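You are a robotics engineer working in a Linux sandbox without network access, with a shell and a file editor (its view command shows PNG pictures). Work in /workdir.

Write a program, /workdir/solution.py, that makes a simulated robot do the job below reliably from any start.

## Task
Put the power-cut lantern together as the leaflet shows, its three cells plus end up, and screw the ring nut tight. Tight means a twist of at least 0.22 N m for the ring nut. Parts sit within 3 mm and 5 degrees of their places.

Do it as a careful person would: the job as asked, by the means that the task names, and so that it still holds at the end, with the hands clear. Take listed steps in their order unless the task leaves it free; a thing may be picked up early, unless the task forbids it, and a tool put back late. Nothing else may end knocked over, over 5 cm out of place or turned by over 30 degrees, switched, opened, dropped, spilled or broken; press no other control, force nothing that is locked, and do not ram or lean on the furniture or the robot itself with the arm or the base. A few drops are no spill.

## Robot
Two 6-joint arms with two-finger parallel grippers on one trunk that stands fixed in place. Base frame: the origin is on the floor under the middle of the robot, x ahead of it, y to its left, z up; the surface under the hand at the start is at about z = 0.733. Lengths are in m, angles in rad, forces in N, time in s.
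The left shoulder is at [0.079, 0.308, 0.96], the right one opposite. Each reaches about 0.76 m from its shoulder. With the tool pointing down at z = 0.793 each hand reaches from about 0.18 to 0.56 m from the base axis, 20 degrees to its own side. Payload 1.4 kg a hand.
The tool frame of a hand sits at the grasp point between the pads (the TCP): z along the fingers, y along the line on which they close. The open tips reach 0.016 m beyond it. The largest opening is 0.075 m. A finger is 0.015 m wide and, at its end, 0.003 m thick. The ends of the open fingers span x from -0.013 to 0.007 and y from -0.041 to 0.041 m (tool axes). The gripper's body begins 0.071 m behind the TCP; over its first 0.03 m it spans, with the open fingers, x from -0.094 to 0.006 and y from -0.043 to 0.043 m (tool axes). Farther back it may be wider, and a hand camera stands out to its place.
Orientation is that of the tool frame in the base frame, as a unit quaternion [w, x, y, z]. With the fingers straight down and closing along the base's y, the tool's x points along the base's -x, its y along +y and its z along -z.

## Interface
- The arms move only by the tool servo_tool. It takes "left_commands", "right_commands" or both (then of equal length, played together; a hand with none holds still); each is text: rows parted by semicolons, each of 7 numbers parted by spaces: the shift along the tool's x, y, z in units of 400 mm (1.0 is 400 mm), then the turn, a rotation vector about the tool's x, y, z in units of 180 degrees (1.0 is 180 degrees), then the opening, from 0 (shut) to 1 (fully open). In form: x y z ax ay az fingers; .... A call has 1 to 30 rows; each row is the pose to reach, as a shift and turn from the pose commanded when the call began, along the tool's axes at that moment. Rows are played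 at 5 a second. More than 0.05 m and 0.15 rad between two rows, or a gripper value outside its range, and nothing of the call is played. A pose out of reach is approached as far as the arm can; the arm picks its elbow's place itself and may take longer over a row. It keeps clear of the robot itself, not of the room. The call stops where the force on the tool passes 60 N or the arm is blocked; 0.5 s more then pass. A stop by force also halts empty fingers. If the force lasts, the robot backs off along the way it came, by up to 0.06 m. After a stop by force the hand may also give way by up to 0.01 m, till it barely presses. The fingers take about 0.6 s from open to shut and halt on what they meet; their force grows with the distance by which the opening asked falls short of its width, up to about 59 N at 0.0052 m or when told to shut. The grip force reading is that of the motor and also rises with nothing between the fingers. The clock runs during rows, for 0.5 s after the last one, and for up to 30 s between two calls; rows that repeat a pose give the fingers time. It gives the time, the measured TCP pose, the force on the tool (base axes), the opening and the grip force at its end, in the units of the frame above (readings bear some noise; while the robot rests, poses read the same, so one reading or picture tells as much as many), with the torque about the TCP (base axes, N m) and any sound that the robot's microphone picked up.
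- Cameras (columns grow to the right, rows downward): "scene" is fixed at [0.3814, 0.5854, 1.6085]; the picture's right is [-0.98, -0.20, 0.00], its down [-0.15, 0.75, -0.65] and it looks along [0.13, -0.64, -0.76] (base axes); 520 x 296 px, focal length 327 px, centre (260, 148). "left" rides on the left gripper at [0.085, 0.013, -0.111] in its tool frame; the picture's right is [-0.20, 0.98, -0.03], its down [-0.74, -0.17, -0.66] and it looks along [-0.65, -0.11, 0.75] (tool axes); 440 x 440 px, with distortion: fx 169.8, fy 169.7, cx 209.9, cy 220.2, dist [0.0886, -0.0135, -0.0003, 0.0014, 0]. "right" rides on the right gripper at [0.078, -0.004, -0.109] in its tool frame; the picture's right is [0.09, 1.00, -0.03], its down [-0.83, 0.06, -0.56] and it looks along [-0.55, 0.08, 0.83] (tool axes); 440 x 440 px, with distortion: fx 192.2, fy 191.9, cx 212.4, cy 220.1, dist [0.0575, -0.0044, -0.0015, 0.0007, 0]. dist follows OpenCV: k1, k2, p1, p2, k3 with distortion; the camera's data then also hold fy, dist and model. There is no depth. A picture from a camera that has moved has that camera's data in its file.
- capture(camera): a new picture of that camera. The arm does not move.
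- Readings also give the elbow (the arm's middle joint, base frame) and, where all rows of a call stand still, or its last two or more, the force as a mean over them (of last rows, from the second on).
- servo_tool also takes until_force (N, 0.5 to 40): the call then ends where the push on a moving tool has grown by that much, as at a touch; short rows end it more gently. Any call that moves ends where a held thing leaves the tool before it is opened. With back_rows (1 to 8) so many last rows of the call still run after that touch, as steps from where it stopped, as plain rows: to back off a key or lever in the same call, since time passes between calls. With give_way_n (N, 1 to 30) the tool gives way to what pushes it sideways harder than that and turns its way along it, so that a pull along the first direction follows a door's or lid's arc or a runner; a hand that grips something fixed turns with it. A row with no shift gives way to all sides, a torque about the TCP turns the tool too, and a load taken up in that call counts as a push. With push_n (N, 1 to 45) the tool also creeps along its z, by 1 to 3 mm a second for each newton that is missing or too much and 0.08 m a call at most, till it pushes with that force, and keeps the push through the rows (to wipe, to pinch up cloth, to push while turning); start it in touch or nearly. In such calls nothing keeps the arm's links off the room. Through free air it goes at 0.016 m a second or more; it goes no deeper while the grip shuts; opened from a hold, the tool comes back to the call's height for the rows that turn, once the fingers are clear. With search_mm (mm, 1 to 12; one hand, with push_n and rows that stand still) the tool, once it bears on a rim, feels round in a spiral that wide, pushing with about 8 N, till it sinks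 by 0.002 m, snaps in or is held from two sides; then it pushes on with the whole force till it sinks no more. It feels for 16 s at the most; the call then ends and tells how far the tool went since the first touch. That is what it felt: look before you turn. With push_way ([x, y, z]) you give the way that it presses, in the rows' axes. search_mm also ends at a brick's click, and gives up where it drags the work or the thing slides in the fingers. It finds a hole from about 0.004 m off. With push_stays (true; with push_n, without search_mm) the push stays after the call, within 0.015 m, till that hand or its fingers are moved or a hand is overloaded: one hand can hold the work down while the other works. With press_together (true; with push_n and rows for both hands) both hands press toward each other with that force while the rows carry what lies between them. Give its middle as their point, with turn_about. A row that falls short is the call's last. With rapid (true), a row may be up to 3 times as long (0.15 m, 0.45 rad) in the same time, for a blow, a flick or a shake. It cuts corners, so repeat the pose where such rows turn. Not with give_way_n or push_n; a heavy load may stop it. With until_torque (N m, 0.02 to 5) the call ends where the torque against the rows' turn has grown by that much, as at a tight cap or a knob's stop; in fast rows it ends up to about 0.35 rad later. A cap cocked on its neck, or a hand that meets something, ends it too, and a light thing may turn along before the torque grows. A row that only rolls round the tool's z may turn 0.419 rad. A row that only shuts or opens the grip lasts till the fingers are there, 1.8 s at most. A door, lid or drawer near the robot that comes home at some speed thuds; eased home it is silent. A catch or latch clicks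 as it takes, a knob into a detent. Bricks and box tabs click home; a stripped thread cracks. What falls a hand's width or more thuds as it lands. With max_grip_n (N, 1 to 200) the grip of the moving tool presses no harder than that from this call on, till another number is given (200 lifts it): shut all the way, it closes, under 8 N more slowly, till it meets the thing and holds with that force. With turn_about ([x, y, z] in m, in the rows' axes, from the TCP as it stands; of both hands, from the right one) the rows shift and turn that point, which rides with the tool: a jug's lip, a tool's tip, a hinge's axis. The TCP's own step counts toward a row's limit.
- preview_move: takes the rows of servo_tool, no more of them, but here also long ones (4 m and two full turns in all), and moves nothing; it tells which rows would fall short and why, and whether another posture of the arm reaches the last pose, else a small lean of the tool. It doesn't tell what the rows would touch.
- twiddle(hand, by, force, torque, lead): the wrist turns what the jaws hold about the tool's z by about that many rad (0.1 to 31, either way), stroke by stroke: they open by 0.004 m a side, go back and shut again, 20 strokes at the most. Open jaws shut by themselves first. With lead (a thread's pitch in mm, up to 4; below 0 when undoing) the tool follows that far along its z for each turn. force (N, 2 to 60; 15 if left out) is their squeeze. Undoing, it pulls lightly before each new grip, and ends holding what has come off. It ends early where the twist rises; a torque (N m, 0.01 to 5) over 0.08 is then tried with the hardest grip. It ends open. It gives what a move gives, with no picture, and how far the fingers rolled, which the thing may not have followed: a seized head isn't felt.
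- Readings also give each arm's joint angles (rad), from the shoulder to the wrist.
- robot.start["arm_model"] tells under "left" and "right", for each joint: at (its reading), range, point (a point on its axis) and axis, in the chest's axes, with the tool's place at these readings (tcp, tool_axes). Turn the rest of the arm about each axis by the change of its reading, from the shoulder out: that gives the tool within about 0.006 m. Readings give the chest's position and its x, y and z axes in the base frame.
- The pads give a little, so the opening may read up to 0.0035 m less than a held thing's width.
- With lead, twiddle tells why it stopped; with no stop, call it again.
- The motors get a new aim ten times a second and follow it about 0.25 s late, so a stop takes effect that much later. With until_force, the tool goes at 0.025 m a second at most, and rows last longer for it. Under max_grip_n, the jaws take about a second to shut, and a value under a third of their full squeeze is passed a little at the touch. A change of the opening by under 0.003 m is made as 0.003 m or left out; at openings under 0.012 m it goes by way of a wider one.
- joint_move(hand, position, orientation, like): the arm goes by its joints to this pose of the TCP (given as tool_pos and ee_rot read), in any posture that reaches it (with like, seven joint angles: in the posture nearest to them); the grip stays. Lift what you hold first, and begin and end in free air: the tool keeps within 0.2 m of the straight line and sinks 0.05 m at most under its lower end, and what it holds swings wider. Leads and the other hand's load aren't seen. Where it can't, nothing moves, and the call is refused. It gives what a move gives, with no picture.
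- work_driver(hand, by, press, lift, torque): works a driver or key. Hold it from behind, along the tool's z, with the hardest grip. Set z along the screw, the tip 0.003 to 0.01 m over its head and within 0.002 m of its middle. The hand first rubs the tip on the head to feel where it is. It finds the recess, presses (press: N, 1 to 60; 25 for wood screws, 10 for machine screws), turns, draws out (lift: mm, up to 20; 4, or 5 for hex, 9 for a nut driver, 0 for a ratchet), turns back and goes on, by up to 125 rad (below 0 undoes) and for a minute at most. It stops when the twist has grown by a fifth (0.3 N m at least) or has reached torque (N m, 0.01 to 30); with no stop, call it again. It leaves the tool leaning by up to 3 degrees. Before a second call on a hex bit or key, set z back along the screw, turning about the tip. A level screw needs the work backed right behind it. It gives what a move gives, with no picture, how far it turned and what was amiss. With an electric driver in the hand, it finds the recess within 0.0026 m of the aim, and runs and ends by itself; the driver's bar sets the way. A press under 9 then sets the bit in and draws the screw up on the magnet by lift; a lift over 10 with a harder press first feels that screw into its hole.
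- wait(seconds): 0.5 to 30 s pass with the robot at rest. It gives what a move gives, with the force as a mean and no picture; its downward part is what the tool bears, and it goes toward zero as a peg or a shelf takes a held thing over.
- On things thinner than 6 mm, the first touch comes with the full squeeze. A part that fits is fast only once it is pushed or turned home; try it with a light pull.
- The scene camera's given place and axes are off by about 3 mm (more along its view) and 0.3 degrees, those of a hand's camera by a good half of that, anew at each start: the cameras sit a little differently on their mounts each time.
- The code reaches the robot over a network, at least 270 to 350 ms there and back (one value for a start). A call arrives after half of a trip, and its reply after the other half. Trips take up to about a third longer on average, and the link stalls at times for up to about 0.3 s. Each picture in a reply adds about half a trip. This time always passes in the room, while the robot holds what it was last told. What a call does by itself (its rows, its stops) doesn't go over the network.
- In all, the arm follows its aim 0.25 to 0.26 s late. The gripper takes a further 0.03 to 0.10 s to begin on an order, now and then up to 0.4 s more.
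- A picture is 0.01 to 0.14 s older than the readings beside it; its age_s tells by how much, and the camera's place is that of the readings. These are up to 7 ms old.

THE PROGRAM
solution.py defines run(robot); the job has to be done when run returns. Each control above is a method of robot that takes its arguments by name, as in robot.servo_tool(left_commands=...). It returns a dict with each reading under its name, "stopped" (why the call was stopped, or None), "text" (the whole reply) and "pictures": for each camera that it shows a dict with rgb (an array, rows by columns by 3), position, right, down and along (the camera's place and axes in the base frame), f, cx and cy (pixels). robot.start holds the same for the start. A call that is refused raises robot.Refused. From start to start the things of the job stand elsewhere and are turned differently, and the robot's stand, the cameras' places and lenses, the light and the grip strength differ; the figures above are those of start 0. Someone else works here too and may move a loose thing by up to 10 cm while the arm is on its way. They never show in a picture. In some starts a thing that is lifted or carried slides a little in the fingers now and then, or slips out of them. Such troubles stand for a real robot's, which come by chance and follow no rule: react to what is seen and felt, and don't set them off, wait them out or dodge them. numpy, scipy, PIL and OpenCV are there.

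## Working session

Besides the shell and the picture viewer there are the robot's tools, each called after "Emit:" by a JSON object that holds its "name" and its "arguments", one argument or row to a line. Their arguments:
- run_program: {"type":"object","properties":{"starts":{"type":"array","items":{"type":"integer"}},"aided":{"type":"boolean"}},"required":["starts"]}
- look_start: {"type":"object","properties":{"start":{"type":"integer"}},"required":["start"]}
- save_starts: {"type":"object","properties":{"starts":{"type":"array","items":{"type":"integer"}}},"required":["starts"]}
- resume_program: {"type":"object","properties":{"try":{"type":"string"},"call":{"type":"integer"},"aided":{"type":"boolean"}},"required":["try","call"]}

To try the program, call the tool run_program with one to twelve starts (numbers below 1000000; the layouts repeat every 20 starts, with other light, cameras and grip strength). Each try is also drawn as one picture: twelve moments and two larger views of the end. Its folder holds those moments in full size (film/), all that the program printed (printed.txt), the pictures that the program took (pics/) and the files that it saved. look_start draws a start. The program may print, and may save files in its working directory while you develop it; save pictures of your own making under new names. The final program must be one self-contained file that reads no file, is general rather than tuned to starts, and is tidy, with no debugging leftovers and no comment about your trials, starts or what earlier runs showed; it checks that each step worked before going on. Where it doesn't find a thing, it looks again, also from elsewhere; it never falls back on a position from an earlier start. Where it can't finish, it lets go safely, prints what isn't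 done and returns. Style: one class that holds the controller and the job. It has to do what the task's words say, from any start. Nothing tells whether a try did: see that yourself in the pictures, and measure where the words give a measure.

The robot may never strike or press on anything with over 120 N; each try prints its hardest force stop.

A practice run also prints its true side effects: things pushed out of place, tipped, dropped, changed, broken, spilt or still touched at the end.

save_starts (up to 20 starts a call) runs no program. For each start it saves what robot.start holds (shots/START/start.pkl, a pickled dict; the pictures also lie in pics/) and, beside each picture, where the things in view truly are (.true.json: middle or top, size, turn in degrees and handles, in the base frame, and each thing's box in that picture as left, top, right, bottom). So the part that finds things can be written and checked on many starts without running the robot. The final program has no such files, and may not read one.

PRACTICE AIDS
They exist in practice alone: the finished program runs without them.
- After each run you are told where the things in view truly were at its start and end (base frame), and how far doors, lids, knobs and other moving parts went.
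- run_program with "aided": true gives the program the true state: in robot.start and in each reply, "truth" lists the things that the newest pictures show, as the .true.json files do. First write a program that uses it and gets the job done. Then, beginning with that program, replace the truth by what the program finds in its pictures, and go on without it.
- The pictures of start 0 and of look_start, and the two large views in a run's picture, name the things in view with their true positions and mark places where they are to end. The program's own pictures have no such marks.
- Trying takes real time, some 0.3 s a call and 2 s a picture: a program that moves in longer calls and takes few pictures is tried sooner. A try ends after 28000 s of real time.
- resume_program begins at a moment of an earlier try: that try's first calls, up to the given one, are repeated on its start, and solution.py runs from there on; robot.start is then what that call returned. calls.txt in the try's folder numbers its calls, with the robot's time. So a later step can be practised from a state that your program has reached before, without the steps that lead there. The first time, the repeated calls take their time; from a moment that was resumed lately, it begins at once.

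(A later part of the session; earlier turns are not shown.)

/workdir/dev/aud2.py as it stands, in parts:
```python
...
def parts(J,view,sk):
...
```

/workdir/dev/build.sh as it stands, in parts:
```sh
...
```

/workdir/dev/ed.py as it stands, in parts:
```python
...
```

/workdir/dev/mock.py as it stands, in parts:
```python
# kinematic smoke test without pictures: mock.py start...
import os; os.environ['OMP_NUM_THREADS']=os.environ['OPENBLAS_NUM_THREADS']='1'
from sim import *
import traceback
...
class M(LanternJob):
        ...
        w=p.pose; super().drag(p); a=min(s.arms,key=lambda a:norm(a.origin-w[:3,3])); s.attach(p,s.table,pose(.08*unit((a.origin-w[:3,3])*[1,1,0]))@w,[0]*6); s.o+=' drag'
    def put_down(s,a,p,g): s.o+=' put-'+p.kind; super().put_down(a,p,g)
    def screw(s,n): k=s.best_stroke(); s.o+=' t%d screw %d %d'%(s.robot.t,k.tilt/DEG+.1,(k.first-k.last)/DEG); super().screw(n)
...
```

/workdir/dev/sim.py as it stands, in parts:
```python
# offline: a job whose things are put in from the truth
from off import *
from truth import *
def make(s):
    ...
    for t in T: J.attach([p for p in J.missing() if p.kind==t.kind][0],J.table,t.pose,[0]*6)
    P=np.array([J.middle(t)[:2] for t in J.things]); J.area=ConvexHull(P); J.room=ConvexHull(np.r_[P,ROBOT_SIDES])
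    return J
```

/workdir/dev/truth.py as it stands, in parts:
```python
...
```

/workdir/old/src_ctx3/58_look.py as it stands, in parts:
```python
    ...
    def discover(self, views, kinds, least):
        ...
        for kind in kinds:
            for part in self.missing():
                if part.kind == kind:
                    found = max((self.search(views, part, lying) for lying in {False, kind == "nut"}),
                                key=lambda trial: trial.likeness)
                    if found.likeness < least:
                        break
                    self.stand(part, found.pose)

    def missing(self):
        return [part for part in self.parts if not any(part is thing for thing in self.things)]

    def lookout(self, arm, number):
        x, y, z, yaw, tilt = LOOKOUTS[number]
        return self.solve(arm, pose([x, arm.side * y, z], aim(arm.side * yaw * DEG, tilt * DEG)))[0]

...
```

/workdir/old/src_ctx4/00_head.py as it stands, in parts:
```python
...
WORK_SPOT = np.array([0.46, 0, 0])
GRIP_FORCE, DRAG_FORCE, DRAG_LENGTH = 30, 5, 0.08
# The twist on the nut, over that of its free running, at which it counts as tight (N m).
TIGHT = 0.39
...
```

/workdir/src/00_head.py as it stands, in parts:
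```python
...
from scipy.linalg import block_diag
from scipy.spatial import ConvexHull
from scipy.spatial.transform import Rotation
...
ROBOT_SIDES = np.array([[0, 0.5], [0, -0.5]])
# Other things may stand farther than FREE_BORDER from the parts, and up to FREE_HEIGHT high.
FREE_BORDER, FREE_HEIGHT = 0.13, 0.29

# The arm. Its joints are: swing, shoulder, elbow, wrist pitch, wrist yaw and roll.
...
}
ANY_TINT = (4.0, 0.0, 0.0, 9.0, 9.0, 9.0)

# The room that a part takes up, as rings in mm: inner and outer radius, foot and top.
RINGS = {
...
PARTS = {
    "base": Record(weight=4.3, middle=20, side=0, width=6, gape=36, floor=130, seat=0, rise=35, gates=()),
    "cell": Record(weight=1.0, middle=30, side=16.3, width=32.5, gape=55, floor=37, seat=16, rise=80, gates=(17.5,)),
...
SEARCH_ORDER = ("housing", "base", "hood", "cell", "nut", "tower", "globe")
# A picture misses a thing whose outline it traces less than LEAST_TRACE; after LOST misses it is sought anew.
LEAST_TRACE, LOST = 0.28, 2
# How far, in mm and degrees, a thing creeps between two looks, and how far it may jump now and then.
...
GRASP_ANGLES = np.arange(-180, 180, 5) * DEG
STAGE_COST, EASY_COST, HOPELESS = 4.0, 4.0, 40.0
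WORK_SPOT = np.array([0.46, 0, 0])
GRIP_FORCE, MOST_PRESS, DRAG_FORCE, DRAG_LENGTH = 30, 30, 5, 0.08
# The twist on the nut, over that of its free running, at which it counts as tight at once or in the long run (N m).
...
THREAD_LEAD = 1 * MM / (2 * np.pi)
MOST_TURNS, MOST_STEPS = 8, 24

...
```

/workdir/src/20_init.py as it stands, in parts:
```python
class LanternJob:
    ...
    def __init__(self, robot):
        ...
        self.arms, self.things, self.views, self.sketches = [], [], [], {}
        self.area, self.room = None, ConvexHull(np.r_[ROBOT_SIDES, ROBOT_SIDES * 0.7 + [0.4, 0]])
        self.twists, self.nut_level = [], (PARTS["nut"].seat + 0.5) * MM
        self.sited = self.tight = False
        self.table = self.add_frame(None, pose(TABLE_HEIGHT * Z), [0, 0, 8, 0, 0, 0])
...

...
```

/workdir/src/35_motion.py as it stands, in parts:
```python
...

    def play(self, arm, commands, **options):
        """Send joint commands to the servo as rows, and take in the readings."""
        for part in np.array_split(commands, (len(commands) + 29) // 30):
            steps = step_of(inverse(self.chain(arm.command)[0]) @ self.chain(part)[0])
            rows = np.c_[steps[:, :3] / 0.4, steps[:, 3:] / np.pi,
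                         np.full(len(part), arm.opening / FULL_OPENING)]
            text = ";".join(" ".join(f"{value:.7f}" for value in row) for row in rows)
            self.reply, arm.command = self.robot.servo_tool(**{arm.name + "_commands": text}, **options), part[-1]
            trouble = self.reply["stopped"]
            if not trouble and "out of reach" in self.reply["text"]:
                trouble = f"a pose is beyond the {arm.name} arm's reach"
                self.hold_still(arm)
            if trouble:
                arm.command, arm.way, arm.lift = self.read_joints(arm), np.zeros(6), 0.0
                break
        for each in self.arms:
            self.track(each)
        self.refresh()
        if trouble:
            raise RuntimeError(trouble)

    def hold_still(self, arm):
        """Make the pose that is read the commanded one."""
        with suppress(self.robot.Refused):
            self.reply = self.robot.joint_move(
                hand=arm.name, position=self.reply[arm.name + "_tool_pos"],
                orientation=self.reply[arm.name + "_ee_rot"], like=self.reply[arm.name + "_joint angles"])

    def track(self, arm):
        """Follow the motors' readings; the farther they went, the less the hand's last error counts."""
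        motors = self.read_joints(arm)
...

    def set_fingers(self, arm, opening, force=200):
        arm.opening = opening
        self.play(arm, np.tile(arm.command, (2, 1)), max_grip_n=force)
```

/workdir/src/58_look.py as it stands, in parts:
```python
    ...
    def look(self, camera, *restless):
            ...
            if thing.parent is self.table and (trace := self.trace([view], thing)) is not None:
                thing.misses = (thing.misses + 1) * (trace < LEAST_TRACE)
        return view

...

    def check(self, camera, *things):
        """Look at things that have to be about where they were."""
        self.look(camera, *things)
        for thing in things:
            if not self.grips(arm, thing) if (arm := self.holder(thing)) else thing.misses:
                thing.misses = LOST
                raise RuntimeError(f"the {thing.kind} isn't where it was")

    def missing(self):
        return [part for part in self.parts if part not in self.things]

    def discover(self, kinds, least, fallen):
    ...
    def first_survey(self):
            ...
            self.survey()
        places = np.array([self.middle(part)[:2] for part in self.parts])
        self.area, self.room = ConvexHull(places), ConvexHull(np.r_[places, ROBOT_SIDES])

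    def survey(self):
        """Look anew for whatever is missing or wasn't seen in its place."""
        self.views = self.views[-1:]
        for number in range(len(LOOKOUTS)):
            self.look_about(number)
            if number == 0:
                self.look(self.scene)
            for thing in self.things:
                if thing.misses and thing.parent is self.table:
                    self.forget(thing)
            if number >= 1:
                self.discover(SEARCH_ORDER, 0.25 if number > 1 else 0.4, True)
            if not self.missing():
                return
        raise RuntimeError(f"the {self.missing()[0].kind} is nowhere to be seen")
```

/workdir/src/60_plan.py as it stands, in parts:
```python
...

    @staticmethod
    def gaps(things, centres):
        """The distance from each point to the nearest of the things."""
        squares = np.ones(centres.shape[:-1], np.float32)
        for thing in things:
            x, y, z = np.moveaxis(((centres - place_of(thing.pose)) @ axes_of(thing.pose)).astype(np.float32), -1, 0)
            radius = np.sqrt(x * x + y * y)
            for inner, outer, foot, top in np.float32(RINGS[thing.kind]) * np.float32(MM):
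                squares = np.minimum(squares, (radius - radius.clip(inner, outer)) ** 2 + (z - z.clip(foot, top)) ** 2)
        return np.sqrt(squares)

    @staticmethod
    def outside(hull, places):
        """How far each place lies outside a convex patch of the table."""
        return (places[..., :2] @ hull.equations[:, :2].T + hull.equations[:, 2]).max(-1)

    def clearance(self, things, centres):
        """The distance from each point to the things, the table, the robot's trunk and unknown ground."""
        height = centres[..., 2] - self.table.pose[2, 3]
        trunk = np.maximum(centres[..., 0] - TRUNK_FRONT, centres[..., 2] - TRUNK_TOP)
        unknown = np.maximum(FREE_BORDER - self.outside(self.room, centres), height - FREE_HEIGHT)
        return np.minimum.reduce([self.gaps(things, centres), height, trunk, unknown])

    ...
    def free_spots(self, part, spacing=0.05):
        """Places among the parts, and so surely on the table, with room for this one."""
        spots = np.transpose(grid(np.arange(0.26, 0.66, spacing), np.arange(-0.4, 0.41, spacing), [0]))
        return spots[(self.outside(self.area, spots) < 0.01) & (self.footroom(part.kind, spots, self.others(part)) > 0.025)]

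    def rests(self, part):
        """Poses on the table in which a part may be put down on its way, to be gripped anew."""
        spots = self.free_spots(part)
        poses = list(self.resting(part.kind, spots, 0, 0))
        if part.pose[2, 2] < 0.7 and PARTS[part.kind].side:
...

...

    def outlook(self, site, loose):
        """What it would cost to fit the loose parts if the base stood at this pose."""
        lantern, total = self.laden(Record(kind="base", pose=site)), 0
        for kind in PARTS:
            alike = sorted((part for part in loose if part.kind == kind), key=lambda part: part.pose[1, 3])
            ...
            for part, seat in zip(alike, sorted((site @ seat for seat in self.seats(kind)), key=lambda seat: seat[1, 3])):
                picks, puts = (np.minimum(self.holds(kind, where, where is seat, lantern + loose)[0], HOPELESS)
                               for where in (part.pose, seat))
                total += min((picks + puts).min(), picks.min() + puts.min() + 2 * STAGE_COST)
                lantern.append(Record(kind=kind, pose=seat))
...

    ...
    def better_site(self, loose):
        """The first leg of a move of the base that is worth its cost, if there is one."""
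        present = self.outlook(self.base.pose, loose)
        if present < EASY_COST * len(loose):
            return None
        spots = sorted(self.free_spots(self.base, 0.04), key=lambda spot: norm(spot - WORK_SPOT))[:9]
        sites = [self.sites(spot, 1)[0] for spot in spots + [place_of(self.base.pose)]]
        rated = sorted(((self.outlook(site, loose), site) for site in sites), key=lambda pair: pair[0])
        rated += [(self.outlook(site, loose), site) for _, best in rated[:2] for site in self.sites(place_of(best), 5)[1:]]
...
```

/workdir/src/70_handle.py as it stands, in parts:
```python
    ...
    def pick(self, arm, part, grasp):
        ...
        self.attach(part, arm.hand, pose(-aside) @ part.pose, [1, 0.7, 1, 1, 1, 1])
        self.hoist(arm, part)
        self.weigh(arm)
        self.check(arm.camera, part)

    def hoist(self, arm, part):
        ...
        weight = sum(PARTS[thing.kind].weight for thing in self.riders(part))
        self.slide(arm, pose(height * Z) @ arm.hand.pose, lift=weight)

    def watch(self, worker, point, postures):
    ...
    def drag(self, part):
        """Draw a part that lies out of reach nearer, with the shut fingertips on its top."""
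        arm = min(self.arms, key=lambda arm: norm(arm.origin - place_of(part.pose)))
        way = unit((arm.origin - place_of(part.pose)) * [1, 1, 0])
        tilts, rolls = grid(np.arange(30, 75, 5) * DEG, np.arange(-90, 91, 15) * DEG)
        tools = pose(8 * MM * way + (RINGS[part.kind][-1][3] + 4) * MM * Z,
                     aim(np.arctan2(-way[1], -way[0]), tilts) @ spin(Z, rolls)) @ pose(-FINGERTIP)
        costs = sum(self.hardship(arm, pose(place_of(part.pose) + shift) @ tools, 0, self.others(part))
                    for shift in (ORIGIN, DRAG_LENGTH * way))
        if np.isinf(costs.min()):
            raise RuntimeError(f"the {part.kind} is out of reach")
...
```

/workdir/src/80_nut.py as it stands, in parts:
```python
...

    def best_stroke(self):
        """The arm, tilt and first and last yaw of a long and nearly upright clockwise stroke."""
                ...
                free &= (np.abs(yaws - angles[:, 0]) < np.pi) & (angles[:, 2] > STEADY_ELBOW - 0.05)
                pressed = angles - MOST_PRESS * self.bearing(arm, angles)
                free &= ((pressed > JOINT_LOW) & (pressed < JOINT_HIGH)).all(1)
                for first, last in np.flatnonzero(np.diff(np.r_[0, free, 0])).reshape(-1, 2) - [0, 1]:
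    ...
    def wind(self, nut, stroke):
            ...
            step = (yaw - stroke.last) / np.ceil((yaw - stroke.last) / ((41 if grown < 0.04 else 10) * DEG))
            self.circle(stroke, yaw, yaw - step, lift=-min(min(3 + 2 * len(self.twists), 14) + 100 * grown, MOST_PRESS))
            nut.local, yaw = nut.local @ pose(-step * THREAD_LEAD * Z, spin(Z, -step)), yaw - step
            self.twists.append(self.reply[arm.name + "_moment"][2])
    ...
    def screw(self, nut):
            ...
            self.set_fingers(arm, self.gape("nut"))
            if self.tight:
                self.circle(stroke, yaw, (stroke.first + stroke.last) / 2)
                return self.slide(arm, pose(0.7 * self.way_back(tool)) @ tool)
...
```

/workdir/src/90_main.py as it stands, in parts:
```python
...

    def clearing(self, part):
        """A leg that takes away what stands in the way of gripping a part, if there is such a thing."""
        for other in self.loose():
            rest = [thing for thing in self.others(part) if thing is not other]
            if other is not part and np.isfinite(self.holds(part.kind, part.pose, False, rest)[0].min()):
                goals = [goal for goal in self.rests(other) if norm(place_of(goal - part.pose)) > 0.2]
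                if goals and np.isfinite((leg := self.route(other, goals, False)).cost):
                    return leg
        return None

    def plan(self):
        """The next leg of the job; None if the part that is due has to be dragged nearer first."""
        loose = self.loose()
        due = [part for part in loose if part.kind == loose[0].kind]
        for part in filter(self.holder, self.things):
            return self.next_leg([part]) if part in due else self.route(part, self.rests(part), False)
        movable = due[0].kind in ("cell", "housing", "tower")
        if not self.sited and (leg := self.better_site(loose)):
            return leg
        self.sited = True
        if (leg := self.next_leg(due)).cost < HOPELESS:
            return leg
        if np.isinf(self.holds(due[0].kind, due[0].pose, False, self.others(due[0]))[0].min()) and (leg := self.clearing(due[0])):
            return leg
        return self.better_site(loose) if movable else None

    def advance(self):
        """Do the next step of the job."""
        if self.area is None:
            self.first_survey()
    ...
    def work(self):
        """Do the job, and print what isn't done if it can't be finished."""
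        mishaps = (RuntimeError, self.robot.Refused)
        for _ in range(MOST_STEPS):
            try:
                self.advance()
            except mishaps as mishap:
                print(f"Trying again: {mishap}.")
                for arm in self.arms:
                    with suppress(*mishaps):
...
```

```bash
cd /workdir/dev; ./lg.sh 025_start10 39 42 100 | grep travel; python3 - <<'E'
from ed import *
# resync
method('35_motion.py','play','''
    def play(self, arm, commands, **options):
        """Send joint commands to the servo as rows, and take in the readings."""
        for part in np.array_split(commands, (len(commands) + 29) // 30):
            steps = step_of(inverse(self.chain(arm.command)[0]) @ self.chain(part)[0])
            rows = np.c_[steps[:, :3] / 0.4, steps[:, 3:] / np.pi,
                         np.full(len(part), arm.opening / FULL_OPENING)]
            text = ";".join(" ".join(f"{value:.7f}" for value in row) for row in rows)
            self.reply, arm.command = self.robot.servo_tool(**{arm.name + "_commands": text}, **options), part[-1]
            if trouble := self.reply["stopped"]:
                self.hold_still(self.other(arm))
            elif "out of reach" in self.reply["text"]:
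                trouble = f"a pose is beyond the {arm.name} arm's reach"
            if trouble:
                self.hold_still(arm)
                break
        for each in self.arms:
            self.track(each)
        self.refresh()
        if trouble:
            raise RuntimeError(trouble)
''')
method('35_motion.py','hold_still','''
    def hold_still(self, arm):
        """Command the pose that is read, so that the command is known again."""
        arm.command, arm.way, arm.lift = self.read_joints(arm), np.zeros(6), 0.0
        with suppress(self.robot.Refused):
            self.reply = self.robot.joint_move(
                hand=arm.name, position=self.reply[arm.name + "_tool_pos"],
                orientation=self.reply[arm.name + "_ee_rot"], like=self.reply[arm.name + "_joint angles"])
''')
method('35_motion.py','set_fingers','''
    def set_fingers(self, arm, opening, force=200):
        """Open or shut the fingers; a call that is cut short is made once more."""
        arm.opening = opening
        with suppress(RuntimeError):
            return self.play(arm, np.tile(arm.command, (2, 1)), max_grip_n=force)
        return self.play(arm, np.tile(arm.command, (2, 1)), max_grip_n=force)
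''')
# looking
sub('58_look.py',"thing.misses = (thing.misses + 1) * (trace < LEAST_TRACE)","thing.misses = (thing.misses + (LOST if trace < NO_TRACE else 1)) * (trace < LEAST_TRACE)")
sub('00_head.py','''# A picture misses a thing whose outline it traces less than LEAST_TRACE; after LOST misses it is sought anew.
LEAST_TRACE, LOST = 0.28, 2''','''# A thing is sought anew after LOST pictures that trace its outline less than LEAST_TRACE, or one with NO_TRACE.
LOST, LEAST_TRACE, NO_TRACE = 2, 0.28, 0.1''')
method('58_look.py','check','''
    def check(self, camera, *things):
        """Look at things that have to be about where they were; nothing else may be lost either."""
        self.look(camera, *things)
        for thing in things:
            if not self.grips(arm, thing) if (arm := self.holder(thing)) else thing.misses:
                thing.misses = LOST
        for thing in self.things:
            if thing.misses >= LOST:
                raise RuntimeError(f"the {thing.kind} isn't where it was")
''')
sub('58_look.py','''        places = np.array([self.middle(part)[:2] for part in self.parts])
        self.area, self.room = ConvexHull(places), ConvexHull(np.r_[places, ROBOT_SIDES])
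''','''        places = np.array([self.middle(part)[:2] for part in self.parts])
        self.room = ConvexHull(np.r_[places, ROBOT_SIDES])
        self.area = ConvexHull(np.r_[places, self.bare_places(ConvexHull(places))])

    def bare_places(self, patch):
        """Places that are surely on the table, as all around them has the colour of a known patch of it."""
        xs, ys = np.arange(0.15, 0.8, 0.01), np.arange(-0.6, 0.6, 0.01)
        points = np.transpose(grid(xs, ys, [self.table.pose[2, 3]]))
        known, votes = self.outside(patch, points) < 0.03, 0
        for view in self.views:
            seen = self.visible(view, points, self.things, False)
            if np.count_nonzero(seen & known) > 100:
                tints = self.sample(view.maps.tints, self.project(view, points[None])[0])[0]
                alike = norm((tints - np.median(tints[seen & known], 0)) / TABLE_TINT_SPREAD, axis=1) < 1
                votes = votes + seen * (alike - 0.6)
        bare = np.pad((known | (votes > 0)).reshape(len(xs), -1), 1).astype(np.uint8)
        return points[cv2.distanceTransform(bare, cv2.DIST_L2, 5)[1:-1, 1:-1].ravel() > 9, :2]
''')
sub('00_head.py','ANY_TINT = (4.0, 0.0, 0.0, 9.0, 9.0, 9.0)\n','ANY_TINT = (4.0, 0.0, 0.0, 9.0, 9.0, 9.0)\nTABLE_TINT_SPREAD = (0.65, 0.12, 0.17)\n')
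sub('58_look.py','''        raise RuntimeError(f"the {self.missing()[0].kind} is nowhere to be seen")
''','''        for part in self.missing():
            if part is self.base or not self.seen_seated(part):
                raise RuntimeError(f"the {part.kind} is nowhere to be seen")

    def seen_seated(self, part):
        """Whether the recent views show a missing part in its place in the lantern; it is then put down as fitted."""
        for seat in self.seats(part.kind) * (part.kind == self.loose()[0].kind):
            for spun in pose(ORIGIN, spin(Z, np.arange(0, 180, 30) * DEG)):
                self.attach(part, self.base, self.base.pose @ seat @ spun, SEAT_DOUBT)
                if (self.trace(self.views, part) or 0) > LEAST_TRACE:
                    return True
                self.forget(part)
        return False
''')
# hoist
sub('70_handle.py','''        self.slide(arm, pose(height * Z) @ arm.hand.pose, lift=weight)
''','''        tool = pose(height * Z) @ arm.hand.pose
        for lift in (weight, None, None, None):
            self.slide(arm, tool, lift=lift)
            self.weigh(arm)
            if tool[2, 3] - arm.hand.pose[2, 3] < 8 * MM:
                break
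''')
sub('70_handle.py','''        self.hoist(arm, part)
        self.weigh(arm)
''','''        self.hoist(arm, part)
''')
sub('70_handle.py','''        """Draw a part that lies out of reach nearer, with the shut fingertips on its top."""''','''        """Draw a part that lies out of reach nearer, with the shut fingertips over its far edge or on its top."""''')
sub('70_handle.py','''        tilts, rolls = grid(np.arange(30, 75, 5) * DEG, np.arange(-90, 91, 15) * DEG)
        tools = pose(8 * MM * way + (RINGS[part.kind][-1][3] + 4) * MM * Z,
                     aim(np.arctan2(-way[1], -way[0]), tilts) @ spin(Z, rolls)) @ pose(-FINGERTIP)
        costs = sum(self.hardship(arm, pose(place_of(part.pose) + shift) @ tools, 0, self.others(part))
                    for shift in (ORIGIN, DRAG_LENGTH * way))
''','''        _, radius, _, top = RINGS[part.kind][-1]
        tilts, rolls, overs = grid(np.arange(30, 80, 5) * DEG, np.arange(-90, 91, 15) * DEG, [radius + 7, -1, -8])
        tools = pose(((top + 4) * Z - np.outer(overs, way)) * MM,
                     aim(np.arctan2(-way[1], -way[0]), tilts) @ spin(Z, rolls)) @ pose(-FINGERTIP)
        costs = sum(self.hardship(arm, pose(place_of(part.pose) + shift) @ tools, 0, self.others(part), leeway=1)
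                    for shift in (ORIGIN, DRAG_LENGTH * way)) + 10 * tilts - overs
''')
# planning
sub('60_plan.py','''        """What it would cost to fit the loose parts if the base stood at this pose."""
        lantern, total = self.laden(Record(kind="base", pose=site)), 0
''','''        """What it would cost to fit the loose parts and turn the nut if the base stood at this pose."""
        lantern, total = self.laden(Record(kind="base", pose=site)), 250 * self.overreach(place_of(site))
''')
sub('60_plan.py','''                picks, puts = (np.minimum(self.holds(kind, where, where is seat, lantern + loose)[0], HOPELESS)
                               for where in (part.pose, seat))
''','''                picks = np.minimum(self.holds(kind, part.pose, False, lantern + loose)[0], 4 * STAGE_COST)
                puts = np.minimum(self.holds(kind, seat, True, lantern + loose)[0], HOPELESS)
''')
sub('60_plan.py','''    def outlook(self''','''    def overreach(self, spot):
        """How far a spot is from where a hand can turn the nut from straight above."""
        distances = np.array([norm((arm.origin - spot)[:2]) for arm in self.arms])
        return np.abs(distances - distances.clip(*UPRIGHT_REACH)).min()

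    def outlook(self''')
sub('60_plan.py','''        present = self.outlook(self.base.pose, loose)
        if present < EASY_COST * len(loose):
            return None
        spots = sorted(self.free_spots(self.base, 0.04), key=lambda spot: norm(spot - WORK_SPOT))[:9]
        sites = [self.sites(spot, 1)[0] for spot in spots + [place_of(self.base.pose)]]
''','''        present = np.inf if self.holder(self.base) else self.outlook(self.base.pose, loose)
        if present < EASY_COST * len(loose) + 2 * STAGE_COST:
            return None
        spots = [] if self.holder(self.base) else [place_of(self.base.pose)]
        for spot in sorted(self.free_spots(self.base, 0.02),
                           key=lambda spot: norm(spot - WORK_SPOT) + 2 * self.overreach(spot)):
            if len(spots) < 10 and all(norm((spot - other)[:2]) > 0.05 for other in spots):
                spots.append(spot)
        sites = [self.sites(spot, 1)[0] for spot in spots]
''')
sub('60_plan.py','''        """Places among the parts, and so surely on the table, with room for this one."""
        spots = np.transpose(grid(np.arange(0.26, 0.66, spacing), np.arange(-0.4, 0.41, spacing), [0]))
        return spots[(self.outside(self.area, spots) < 0.01) & (self.footroom(part.kind, spots, self.others(part)) > 0.025)]
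''','''        """Places on the table with room for this part."""
        spots = np.transpose(grid(np.arange(0.26, 0.66, spacing), np.arange(-0.4, 0.41, spacing), [0]))
        spots = spots[(self.outside(self.area, spots) < 0) & (self.outside(self.room, spots) < 0.04)]
        return spots[self.footroom(part.kind, spots, self.others(part)) > 0.025]
''')
sub('00_head.py','STAGE_COST, EASY_COST, HOPELESS = 4.0, 4.0, 40.0\nWORK_SPOT = np.array([0.46, 0, 0])','STAGE_COST, EASY_COST, HOPELESS = 4.0, 3.0, 40.0\nWORK_SPOT, UPRIGHT_REACH = np.array([0.46, 0, 0]), (0.3, 0.465)')
sub('00_head.py','gape=36, floor=130','gape=36, floor=151')
sub('00_head.py','MOST_TURNS, MOST_STEPS = 8, 24','MOST_TURNS, MOST_STEPS, MOST_RETRIES = 8, 60, 6')
sub('20_init.py','self.sited = self.tight = False','self.sited, self.tight = np.inf, False')
method('90_main.py','clearing','''
    def clearing(self, part):
        """A leg that takes away something that stands in the way of gripping a part, if there is such a thing."""
        movable = [other for other in self.loose() + [self.base] * (part.kind != "nut") if other is not part]
        rest, gone = self.others(part), []
        for other in sorted(movable, key=lambda other: norm(place_of(other.pose - part.pose)) + (other is self.base)):
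            if np.isinf(self.holds(part.kind, part.pose, False, rest)[0].min()):
                rest, gone = [thing for thing in rest if thing not in self.riders(other)], [other] + gone
        for other in gone if np.isfinite(self.holds(part.kind, part.pose, False, rest)[0].min()) else []:
            goals = [goal for goal in self.rests(other) if norm(place_of(goal - part.pose)) > 0.27]
            if goals and np.isfinite((leg := self.route(other, goals, False)).cost):
                return leg
        return None
''')
method('90_main.py','plan','''
    def plan(self):
        """The next leg of the job; None if the part that is due has to be dragged nearer first.

        Before each part, till the hood covers the rod, the base may be carried to a better place.
        """
        loose = self.loose()
        due = [part for part in loose if part.kind == loose[0].kind]
        for part in filter(self.holder, self.things):
            if part in due:
                return self.next_leg([part])
            return part is self.base and self.better_site(loose) or self.route(part, self.rests(part), False)
        if self.sited > len(loose) > 1 and (leg := self.better_site(loose)):
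            return leg
        self.sited = len(loose)
        if (leg := self.next_leg(due)).cost < HOPELESS:
            return leg
        return self.clearing(due[0]) or (self.better_site(loose) if len(loose) > 1 else None)
''')
sub('90_main.py','''        mishaps = (RuntimeError, self.robot.Refused)
        for _ in range(MOST_STEPS):
            try:
                self.advance()
            except mishaps as mishap:
                print(f"Trying again: {mishap}.")
''','''        mishaps, retries = (RuntimeError, self.robot.Refused), 0
        for _ in range(MOST_STEPS):
            try:
                self.advance()
                retries = 0
            except mishaps as mishap:
                print(f"A step went wrong: {mishap}.")
                retries += 1
''')
sub('90_main.py','''            if self.tight:
                break''','''            if self.tight or retries > MOST_RETRIES:
                break''')
# press
sub('80_nut.py','''                pressed = angles - MOST_PRESS * self.bearing(arm, angles)
''','''                pressed = angles - self.most_press(arm, angles) * self.bearing(arm, angles)
''')
sub('80_nut.py','''    def best_stroke(self):''','''    def most_press(self, arm, angles):
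        """The hardest press at which no joint yields too far."""
        return np.minimum(MOST_YIELD / np.abs(self.bearing(arm, angles)).max(-1, keepdims=True), MOST_PRESS)

    def best_stroke(self):''')
sub('80_nut.py','''            self.circle(stroke, yaw, yaw - step, lift=-min(min(3 + 2 * len(self.twists), 14) + 100 * grown, MOST_PRESS))
''','''            press = min(3 + 2 * len(self.twists), 14) + 100 * grown
            self.circle(stroke, yaw, yaw - step, lift=-min(press, *self.most_press(arm, arm.angles)))
''')
sub('00_head.py','GRIP_FORCE, MOST_PRESS, DRAG_FORCE, DRAG_LENGTH = 30, 30, 5, 0.08','GRIP_FORCE, DRAG_FORCE, DRAG_LENGTH = 30, 5, 0.08\nMOST_PRESS, MOST_YIELD = 34, 0.34')
E
./build.sh
cat > t18.py <<'E'
# bare-table map on recorded surveys
from t12 import *
ims=[]
for r in sys.argv[1:]:
    J=survey(r); P=np.array([J.middle(t)[:2] for t in J.things]); B=J.bare_places(ConvexHull(P)); pickle.dump(B,open('/tmp/bare_%s.pkl'%r[9:],'wb'))
    for v in (J.views[0],):
        im=np.ascontiguousarray(v.image[...,::-1]).astype(np.uint8)
        for p in J.project(v,np.c_[B,0*B[:,0]+J.table.pose[2,3]])[0]: cv2.circle(im,tuple(int(x) for x in p),0,(0,0,255))
        cv2.imwrite('/tmp/bare_%s.png'%r[9:],im)
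E
(timeout 550 python3 t18.py 011_start1 011_start11 011_start12 011_start13 011_start16 011_start18 & timeout 550 python3 t18.py 011_start2 011_start3 011_start4 011_start5 011_start8 011_start9; wait) 2>&1 | sed -E 's/ .*missing/ /' | tr '\n' ' '; python3 mont.py 4 0.75 - /tmp/bare_*.png
```

```text
#39 r travel pick m -1.3 -0.9 -2.5 L 0.00 w 55.2 Fz 0
011_start2  [] 44s 011_start3  [] 33s 011_start4  [] 23s 011_start5  [] 22s 011_start8  [] 21s 011_start9  [] 23s 011_start1  [] 45s 011_start11  [] 32s 011_start12  [] 25s 011_start13  [] 26s 011_start16  [] 28s 011_start18  [] 22s 
```

View /tmp/a.png

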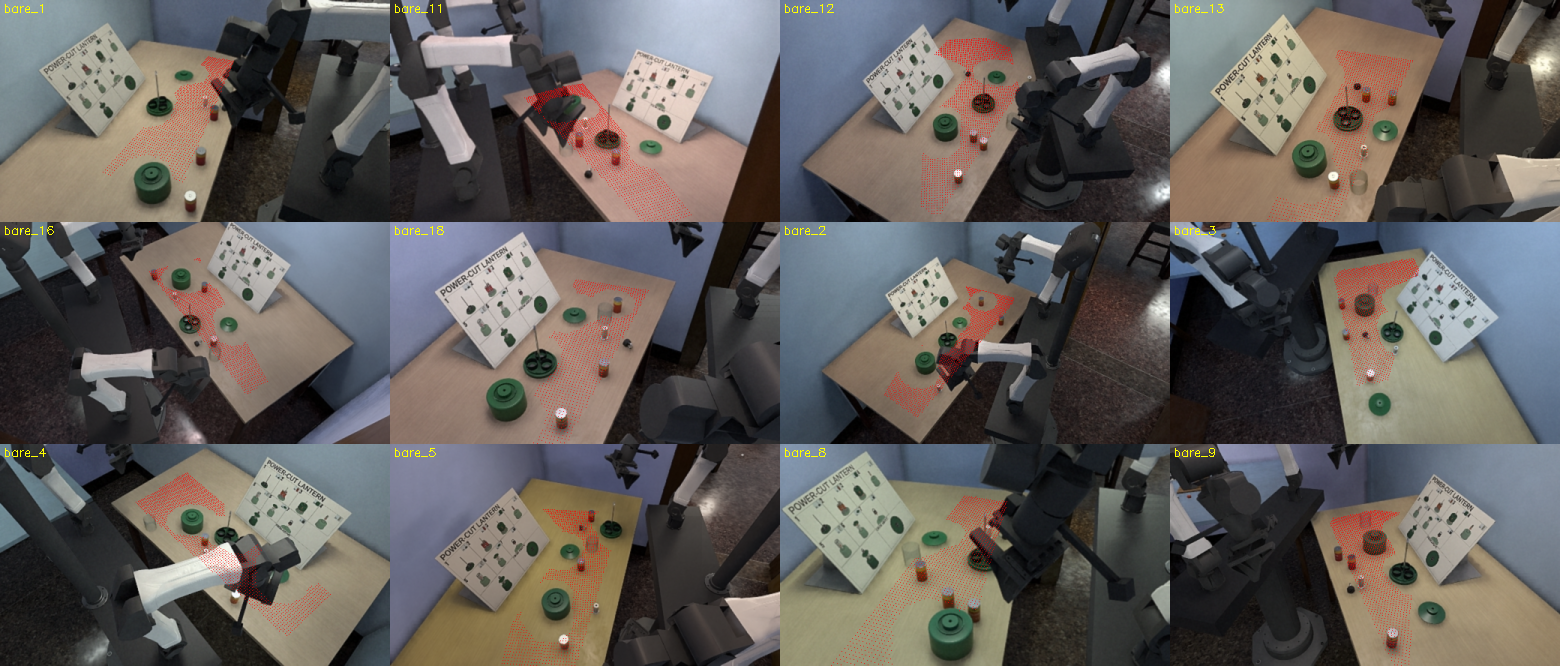

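```bash
cd /workdir/dev; mkdir -p bare; cp /tmp/bare_*.pkl bare/; ls ../runs | grep -E "start(0|6|7|26)$" | tail -8 | tr '\n' ' '; cat > t19.py <<'E'
from lk import *
import glob
for run in sys.argv[1:]:
    V=[]
    for f in sorted(glob.glob('/workdir/runs/%s/look*.pkl'%run))[:10]:
        J,cam,a,T=load(run,int(f[-7:-4])); V.append(J.look(cam,*a))
    J.views=V[:9]; B=J.bare_places(J.area); pickle.dump(B,open('bare/bare_%d.pkl'%(int(run[9:])%20),'wb')); print(run,len(B))
E
python3 t19.py 025_start10 025_start14 025_start15 025_start17 025_start19 024_start6; ls ../runs/02[34]*/look00[0-4].pkl
```

```text
006_start0 012_start0 013_start6 014_start0 015_start26 015_start6 015_start7 024_start6 025_start10 1277
025_start14 2084
025_start15 2332
025_start17 1981
025_start19 1203
024_start6 1679
../runs/024_start2/look003.pkl
../runs/024_start6/look003.pkl
../runs/024_start9/look003.pkl
```

```bash
cd /workdir/dev; python3 - <<'E'
from ed import *
sub('/workdir/dev/sim.py',"J.area=ConvexHull(P);","f='/workdir/dev/bare/bare_%d.pkl'%(s%20); J.area=ConvexHull(np.r_[P,pickle.load(open(f,'rb'))] if os.path.exists(f) else P);")
sub('/workdir/dev/sim.py',"from off import *","import os\nfrom off import *")
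sub('/workdir/dev/mock.py',"s.o+=' put-'+p.kind;","s.o+=' put-%s%d(%.2f %.2f)'%(p.kind,8-len(s.loose()),*g[:2,3]);")
E
(timeout 570 python3 mock.py 0 1 2 3 4 5 6 7 8 9 & timeout 570 python3 mock.py 10 11 12 13 14 15 16 17 18 19; wait) | sort -n | cut -c1-300
```

```text
0  put-base0(0.48 -0.24) t564 screw 5 225 OK 325 calls 839 s sim, 26 s
1  put-base0(0.46 0.18) drag put-nut7(0.40 0.40) t636 screw 5 225 OK 351 calls 909 s sim, 70 s
2  put-base0(0.46 -0.06) t557 screw 15 160 OK 340 calls 834 s sim, 28 s
3  put-base0(0.36 0.16) t546 screw 0 230 OK 323 calls 811 s sim, 24 s
4  put-base0(0.36 0.02) put-nut7(0.40 -0.30) t591 screw 0 225 OK 341 calls 858 s sim, 28 s
5  put-base0(0.42 -0.02) t545 screw 10 205 OK 334 calls 838 s sim, 23 s
6  t535 screw 5 220 OK 312 calls 810 s sim, 12 s
7  put-base0(0.40 0.06) put-nut7(0.45 0.25) t570 screw 0 230 OK 337 calls 834 s sim, 25 s
8  put-base0(0.46 0.08) t549 screw 10 185 OK 335 calls 846 s sim, 21 s
9  put-base0(0.36 0.14) drag t568 screw 0 230 OK 333 calls 835 s sim, 67 s
10  put-base0(0.46 0.10) t535 screw 10 215 OK 328 calls 825 s sim, 27 s
11  put-base0(0.40 0.20) drag t592 screw 0 230 OK 334 calls 858 s sim, 73 s
12  t552 screw 10 185 OK 326 calls 850 s sim, 16 s
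13  put-base0(0.46 -0.34) t611 screw 0 230 OK 338 calls 879 s sim, 24 s
14  put-base0(0.34 0.06) t538 screw 0 230 OK 322 calls 803 s sim, 26 s
15  put-base0(0.36 0.08) put-cell1(0.46 0.05) t591 screw 0 230 OK 342 calls 859 s sim, 27 s
16  put-base0(0.46 0.14) t559 screw 5 225 OK 325 calls 832 s sim, 20 s
17  put-base0(0.44 -0.20) [A step went wrong: the cell is out of reach.] [A step went wrong: the cell is out of reach.] [A step went wrong: the cell is out of reach.] [A step went wrong: the cell is out of reach.] [A step went wrong: the cell is out of reach.] [A step went wrong: the cell is out of 
18  put-base0(0.50 0.08) t565 screw 25 125 OK 356 calls 885 s sim, 21 s
19  put-base0(0.54 -0.10) put-base1(0.46 0.14) drag t657 screw 5 225 OK 353 calls 927 s sim, 61 s
```

```bash
cd /workdir/dev; cat > t14.py <<'E'
from mock import *
np.set_printoptions(precision=2,suppress=True,linewidth=200)
def show(n,h): print(n,[[ '%d:%.0f'%(a/DEG+.01*np.sign(a),x) for a,x in zip(GRASP_ANGLES,r) if x<99] for r in h])
class M2(M):
    def drag(J,c):
        print([(t.kind,t.pose[:2,3]) for t in J.things])
        for o in J.loose()[1:]+[J.base]: show('w/o '+o.kind,J.holds('cell',c.pose,False,[t for t in J.others(c) if t not in J.riders(o)])[0])
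        h=J.parts[4]; show('housing',J.holds('housing',h.pose,False,J.others(h))[0])
        for g in J.rests(h): show(g[:2,3],J.holds('housing',g,False,J.others(h))[0])
        raise SystemExit
J=make(17); J.__class__=M2; J.robot=Bot(J); J.o=''; J.work()
E
timeout 300 python3 t14.py | cut -c1-330
```

```text
[('cell', array([0.69, 0.02])), ('housing', array([0.6 , 0.06])), ('tower', array([0.49, 0.28])), ('globe', array([0.48, 0.13])), ('hood', array([0.44, 0.02])), ('nut', array([ 0.45, -0.1 ])), ('base', array([ 0.44, -0.2 ])), ('cell', array([ 0.46, -0.19])), ('cell', array([ 0.44, -0.23]))]
w/o housing [['50:3', '55:1', '60:2'], ['60:2']]
w/o tower [[], []]
w/o globe [[], []]
w/o hood [[], []]
w/o nut [[], []]
w/o base [[], []]
housing [['30:4', '35:3', '40:3', '45:3', '50:3', '55:3', '60:4', '65:4'], ['45:3', '50:3', '55:3', '60:3', '65:4']]
[ 0.56 -0.1 ] [['40:4', '45:3', '50:3', '55:3', '60:4', '65:4'], ['20:4', '25:4', '30:3', '35:3', '40:3', '45:3', '50:3', '55:3', '60:4', '65:4']]
[ 0.56 -0.05] [['35:4', '40:3', '45:3', '50:3', '55:3', '60:4', '65:4'], ['25:4', '30:3', '35:3', '40:3', '45:3', '50:3', '55:3', '60:3', '65:4']]
[0.56 0.2 ] [['20:4', '25:3', '30:3', '35:3', '40:3', '45:3', '50:3', '55:3', '60:3', '65:4'], ['60:5', '65:5']]
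[ 0.61 -0.1 ] [['50:4', '55:3', '60:4', '65:4'], ['30:4', '35:3', '40:3', '45:3', '50:3', '55:3', '60:4', '65:4']]
[ 0.61 -0.05] [['45:4', '50:3', '55:3', '60:4', '65:4'], ['35:3', '40:3', '45:3', '50:3', '55:3', '60:4', '65:4']]
[0.61 0.1 ] [['30:4', '35:3', '40:3', '45:3', '50:3', '55:3', '60:4', '65:4'], ['50:4', '55:3', '60:3', '65:4']]
[0.61 0.15] [['25:4', '30:3', '35:3', '40:3', '45:3', '50:3', '55:4', '60:4', '65:4'], ['60:4', '65:4']]
```

```bash
cd /workdir/dev; python3 - <<'E'
from ed import *
sub('58_look.py','''        places = np.array([self.middle(part)[:2] for part in self.parts])
        self.room = ConvexHull(np.r_[places, ROBOT_SIDES])
        self.area = ConvexHull(np.r_[places, self.bare_places(ConvexHull(places))])
''','''        places = np.array([self.middle(part)[:2] for part in self.parts])
        bare = self.bareness(self.outside(places) < 0.03)
        self.room = FREE_BORDER - self.outside(np.r_[places, ROBOT_SIDES])
        self.room[bare > 0] = np.maximum(self.room, bare)[bare > 0]
        self.spots = CHART[(self.outside(np.r_[places, CHART[bare > 0.08, :2]]) < 1 * MM) & (self.room > 0.08)]
''')
method('58_look.py','bare_places','''
    @staticmethod
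    def outside(corners):
        """How far each place of the chart lies outside the patch that these corners span."""
        borders = ConvexHull(corners).equations
        return (CHART[..., :2] @ borders[:, :2].T + borders[:, 2]).max(-1)

    def bareness(self, known):
        """How far around each place of the chart the views show the colour of a known patch of the table."""
        points, votes = CHART + self.table.pose[2, 3] * Z, 0
        for view in self.views:
            seen = self.visible(view, points, self.things, False)
            if np.count_nonzero(seen & known) > 25:
                tints = self.sample(view.maps.tints, self.project(view, points)[0])
                alike = norm((tints - np.median(tints[seen & known], 0)) / TABLE_TINT_SPREAD, axis=-1) < 1
                votes = votes + seen * (alike - 0.6)
        return (distance_transform_edt(np.pad(known | (votes > 0), 1))[1:-1, 1:-1] - 0.5) * CHART_STEP
''')
method('60_plan.py','outside','')
sub('60_plan.py','''        unknown = np.maximum(FREE_BORDER - self.outside(self.room, centres), height - FREE_HEIGHT)
''','''        charted = np.moveaxis(centres - CHART[0, 0], -1, 0)[:2] / CHART_STEP
        unknown = np.maximum(map_coordinates(self.room, charted, order=1, mode="nearest"), height - FREE_HEIGHT)
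''')
method('60_plan.py','free_spots','''
    def free_spots(self, part):
        """Places on the table that are in easy reach and have room for this part."""
        spots = self.spots[(self.overreach(self.spots) < 0.16) & (np.abs(self.spots[:, 1]) < 0.42)]
        return spots[self.footroom(part.kind, spots, self.others(part)) > 0.025]
''')
sub('60_plan.py','''        spots = self.free_spots(part)
''','''        spots = self.random.permutation(self.free_spots(part))[:50]
''')
sub('60_plan.py','self.free_spots(self.base, 0.02),\n                           key','self.free_spots(self.base), key')
method('60_plan.py','overreach','''
    def overreach(self, spots):
        """How far each spot is from where a hand can turn the nut from straight above."""
        distances = np.array([norm((arm.origin - spots)[..., :2], axis=-1) for arm in self.arms])
        return np.abs(distances - distances.clip(*UPRIGHT_REACH)).min(0)
''')
sub('20_init.py','self.area, self.room = None, ConvexHull(np.r_[ROBOT_SIDES, ROBOT_SIDES * 0.7 + [0.4, 0]])','self.spots, self.room = None, FREE_BORDER - self.outside(np.r_[ROBOT_SIDES, ROBOT_SIDES * 0.7 + [0.4, 0]])')
sub('90_main.py','self.area is None','self.spots is None')
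sub('00_head.py','from scipy.spatial import','from scipy.ndimage import distance_transform_edt, map_coordinates\nfrom scipy.spatial import')
sub('00_head.py','''# Other things may stand farther than FREE_BORDER from the parts, and up to FREE_HEIGHT high.
FREE_BORDER, FREE_HEIGHT = 0.13, 0.29
''','''# Where no bare table is seen farther than FREE_BORDER from the parts, other things may stand up to FREE_HEIGHT.
FREE_BORDER, FREE_HEIGHT = 0.13, 0.29
CHART_STEP = 0.02
CHART = np.stack(np.mgrid[0:46, -40:41, 0:1], -1)[:, :, 0] * CHART_STEP
''')
method('90_main.py','clearing','''
    def clearing(self, part):
        """A leg that takes away something that stands in the way of gripping a part, if there is such a thing."""
        def free(things):
            return np.isfinite(self.holds(part.kind, part.pose, False, things)[0].min())

        movable = [other for other in self.loose() + [self.base] * (part.kind != "nut") if other is not part]
        rest, gone = self.others(part), []
        for other in sorted(movable, key=lambda other: norm(place_of(other.pose - part.pose)) + (other is self.base)):
            if not free(rest):
                rest, gone = [thing for thing in rest if thing not in self.riders(other)], [other] + gone
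        for other in gone if free(rest) else []:
            goals = [goal for goal in self.rests(other) if norm(place_of(goal - other.pose)) > 0.1
                     and free(rest + self.laden(Record(kind=other.kind, pose=goal)))]
            if goals and np.isfinite((leg := self.route(other, goals, False)).cost):
                return leg
        return None
''')
sub('/workdir/dev/sim.py',"J.area=ConvexHull(np.r_[P,pickle.load(open(f,'rb'))] if os.path.exists(f) else P); J.room=ConvexHull(np.r_[P,ROBOT_SIDES])","""B=pickle.load(open(f,'rb')) if os.path.exists(f) else P[:1]
    bare=.09-norm(CHART[:,:,None,:2]-B,axis=-1).min(-1); J.room=FREE_BORDER-J.outside(np.r_[P,ROBOT_SIDES]); J.room[bare>0]=np.maximum(J.room,bare)[bare>0]
    J.spots=CHART[(J.outside(np.r_[P,CHART[bare>.08,:2]])<MM)&(J.room>.08)]""")
E
./build.sh; cat > t19.py <<'E'
from lk import *
import glob
ims=[]
for run in sys.argv[1:]:
    V=[]
    for f in sorted(glob.glob('/workdir/runs/%s/look*.pkl'%run))[:10]:
        J,cam,a,T=load(run,int(f[-7:-4])); V.append(J.look(cam,*a))
    J.views=V[:9]; J.travel=J.look=J.discover=J.fit=J.look_about=lambda *a:None; t=time.time(); J.first_survey(); print(run,len(J.spots),time.time()-t); v=V[0]
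    im=np.ascontiguousarray(v.image[...,::-1]).astype(np.uint8)
    for P,c in ((CHART[J.room>0],(255,0,0)),(J.spots,(0,0,255))):
        p,ok=J.project(v,P+Z*J.table.pose[2,3])
        for q in p[ok]: cv2.circle(im,tuple(int(x) for x in q),1,c,-1)
    ims.append(im)
mont(ims,3,'/tmp/a.png')
E
(python3 t19.py 025_start10 025_start14 025_start15 025_start17 025_start19 024_start2 & timeout 500 python3 mock.py 17 18 | cut -c1-300; wait)
```

```text
025_start10 667 0.23179101943969727
025_start14 841 0.15917658805847168
025_start15 854 0.16295957565307617
025_start17 817 0.19405651092529297
025_start19 704 0.1286776065826416
024_start2 727 0.16705107688903809
17  put-base0(0.44 0.36) put-housing2(0.60 -0.16) t622 screw 0 230 OK 344 calls 887 s sim, 55 s
18  put-base0(0.50 0.08) t563 screw 25 125 OK 356 calls 883 s sim, 22 s
```

View /tmp/a.png

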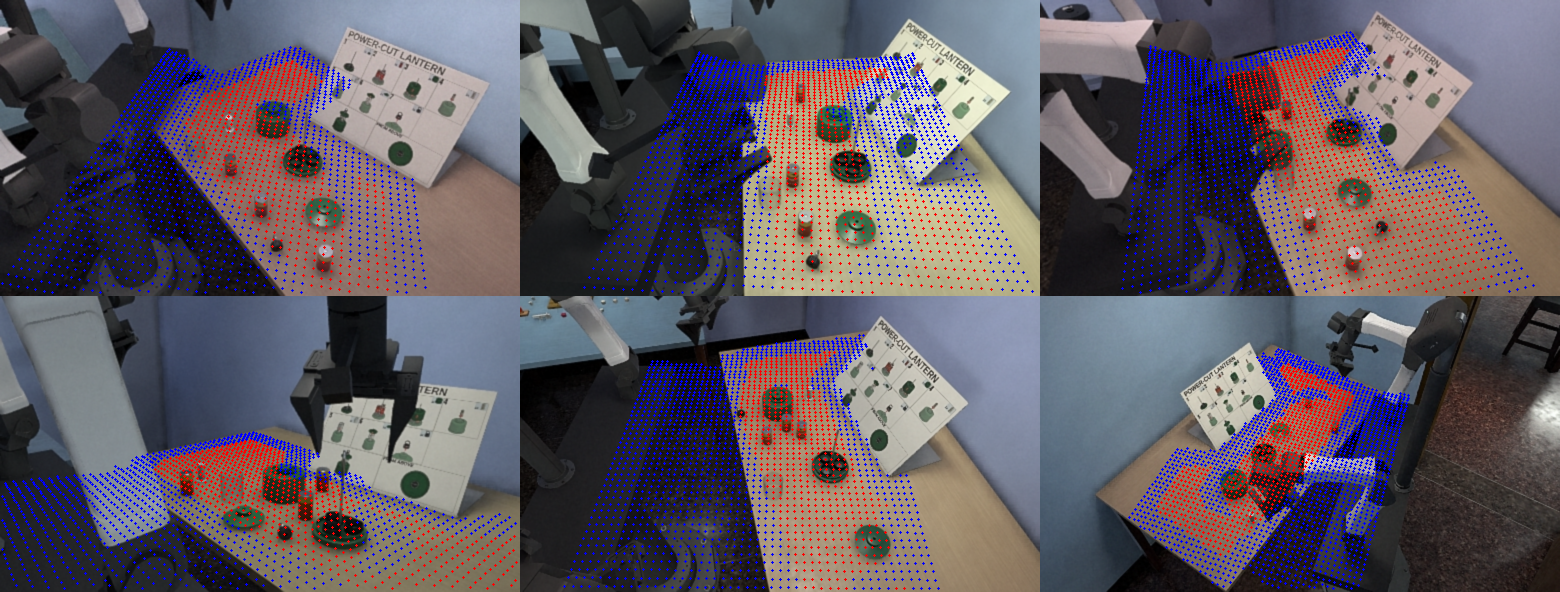

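```bash
cd /workdir/dev; python3 - <<'E'
from ed import *
sub('58_look.py','''                tints = self.sample(view.maps.tints, self.project(view, points)[0])
                alike = norm((tints - np.median(tints[seen & known], 0)) / TABLE_TINT_SPREAD, axis=-1) < 1
''','''                grain = cv2.blur(norm(view.maps.edges, axis=2), (9, 9))
                looks = self.sample(np.dstack([view.maps.tints, grain]), self.project(view, points)[0])
                alike = norm((looks - np.median(looks[seen & known], 0)) / TABLE_SPREAD, axis=-1) < 1
''')
sub('58_look.py','the views show the colour of a known patch of the table','the table looks as it does in a known patch')
sub('00_head.py','TABLE_TINT_SPREAD = (0.65, 0.12, 0.17)\n','# By how much the bare table varies in these, and in the mean strength of its edges.\nTABLE_SPREAD = (0.7, 0.13, 0.18, 0.12)\n')
E
./build.sh; python3 t19.py 025_start10 025_start14 025_start15 025_start17 025_start19 024_start2
```

```text
025_start10 477 0.13571834564208984
025_start14 556 0.1310405731201172
025_start15 501 0.12667512893676758
025_start17 175 0.12277460098266602
025_start19 466 0.11998915672302246
024_start2 552 0.11598777770996094
```

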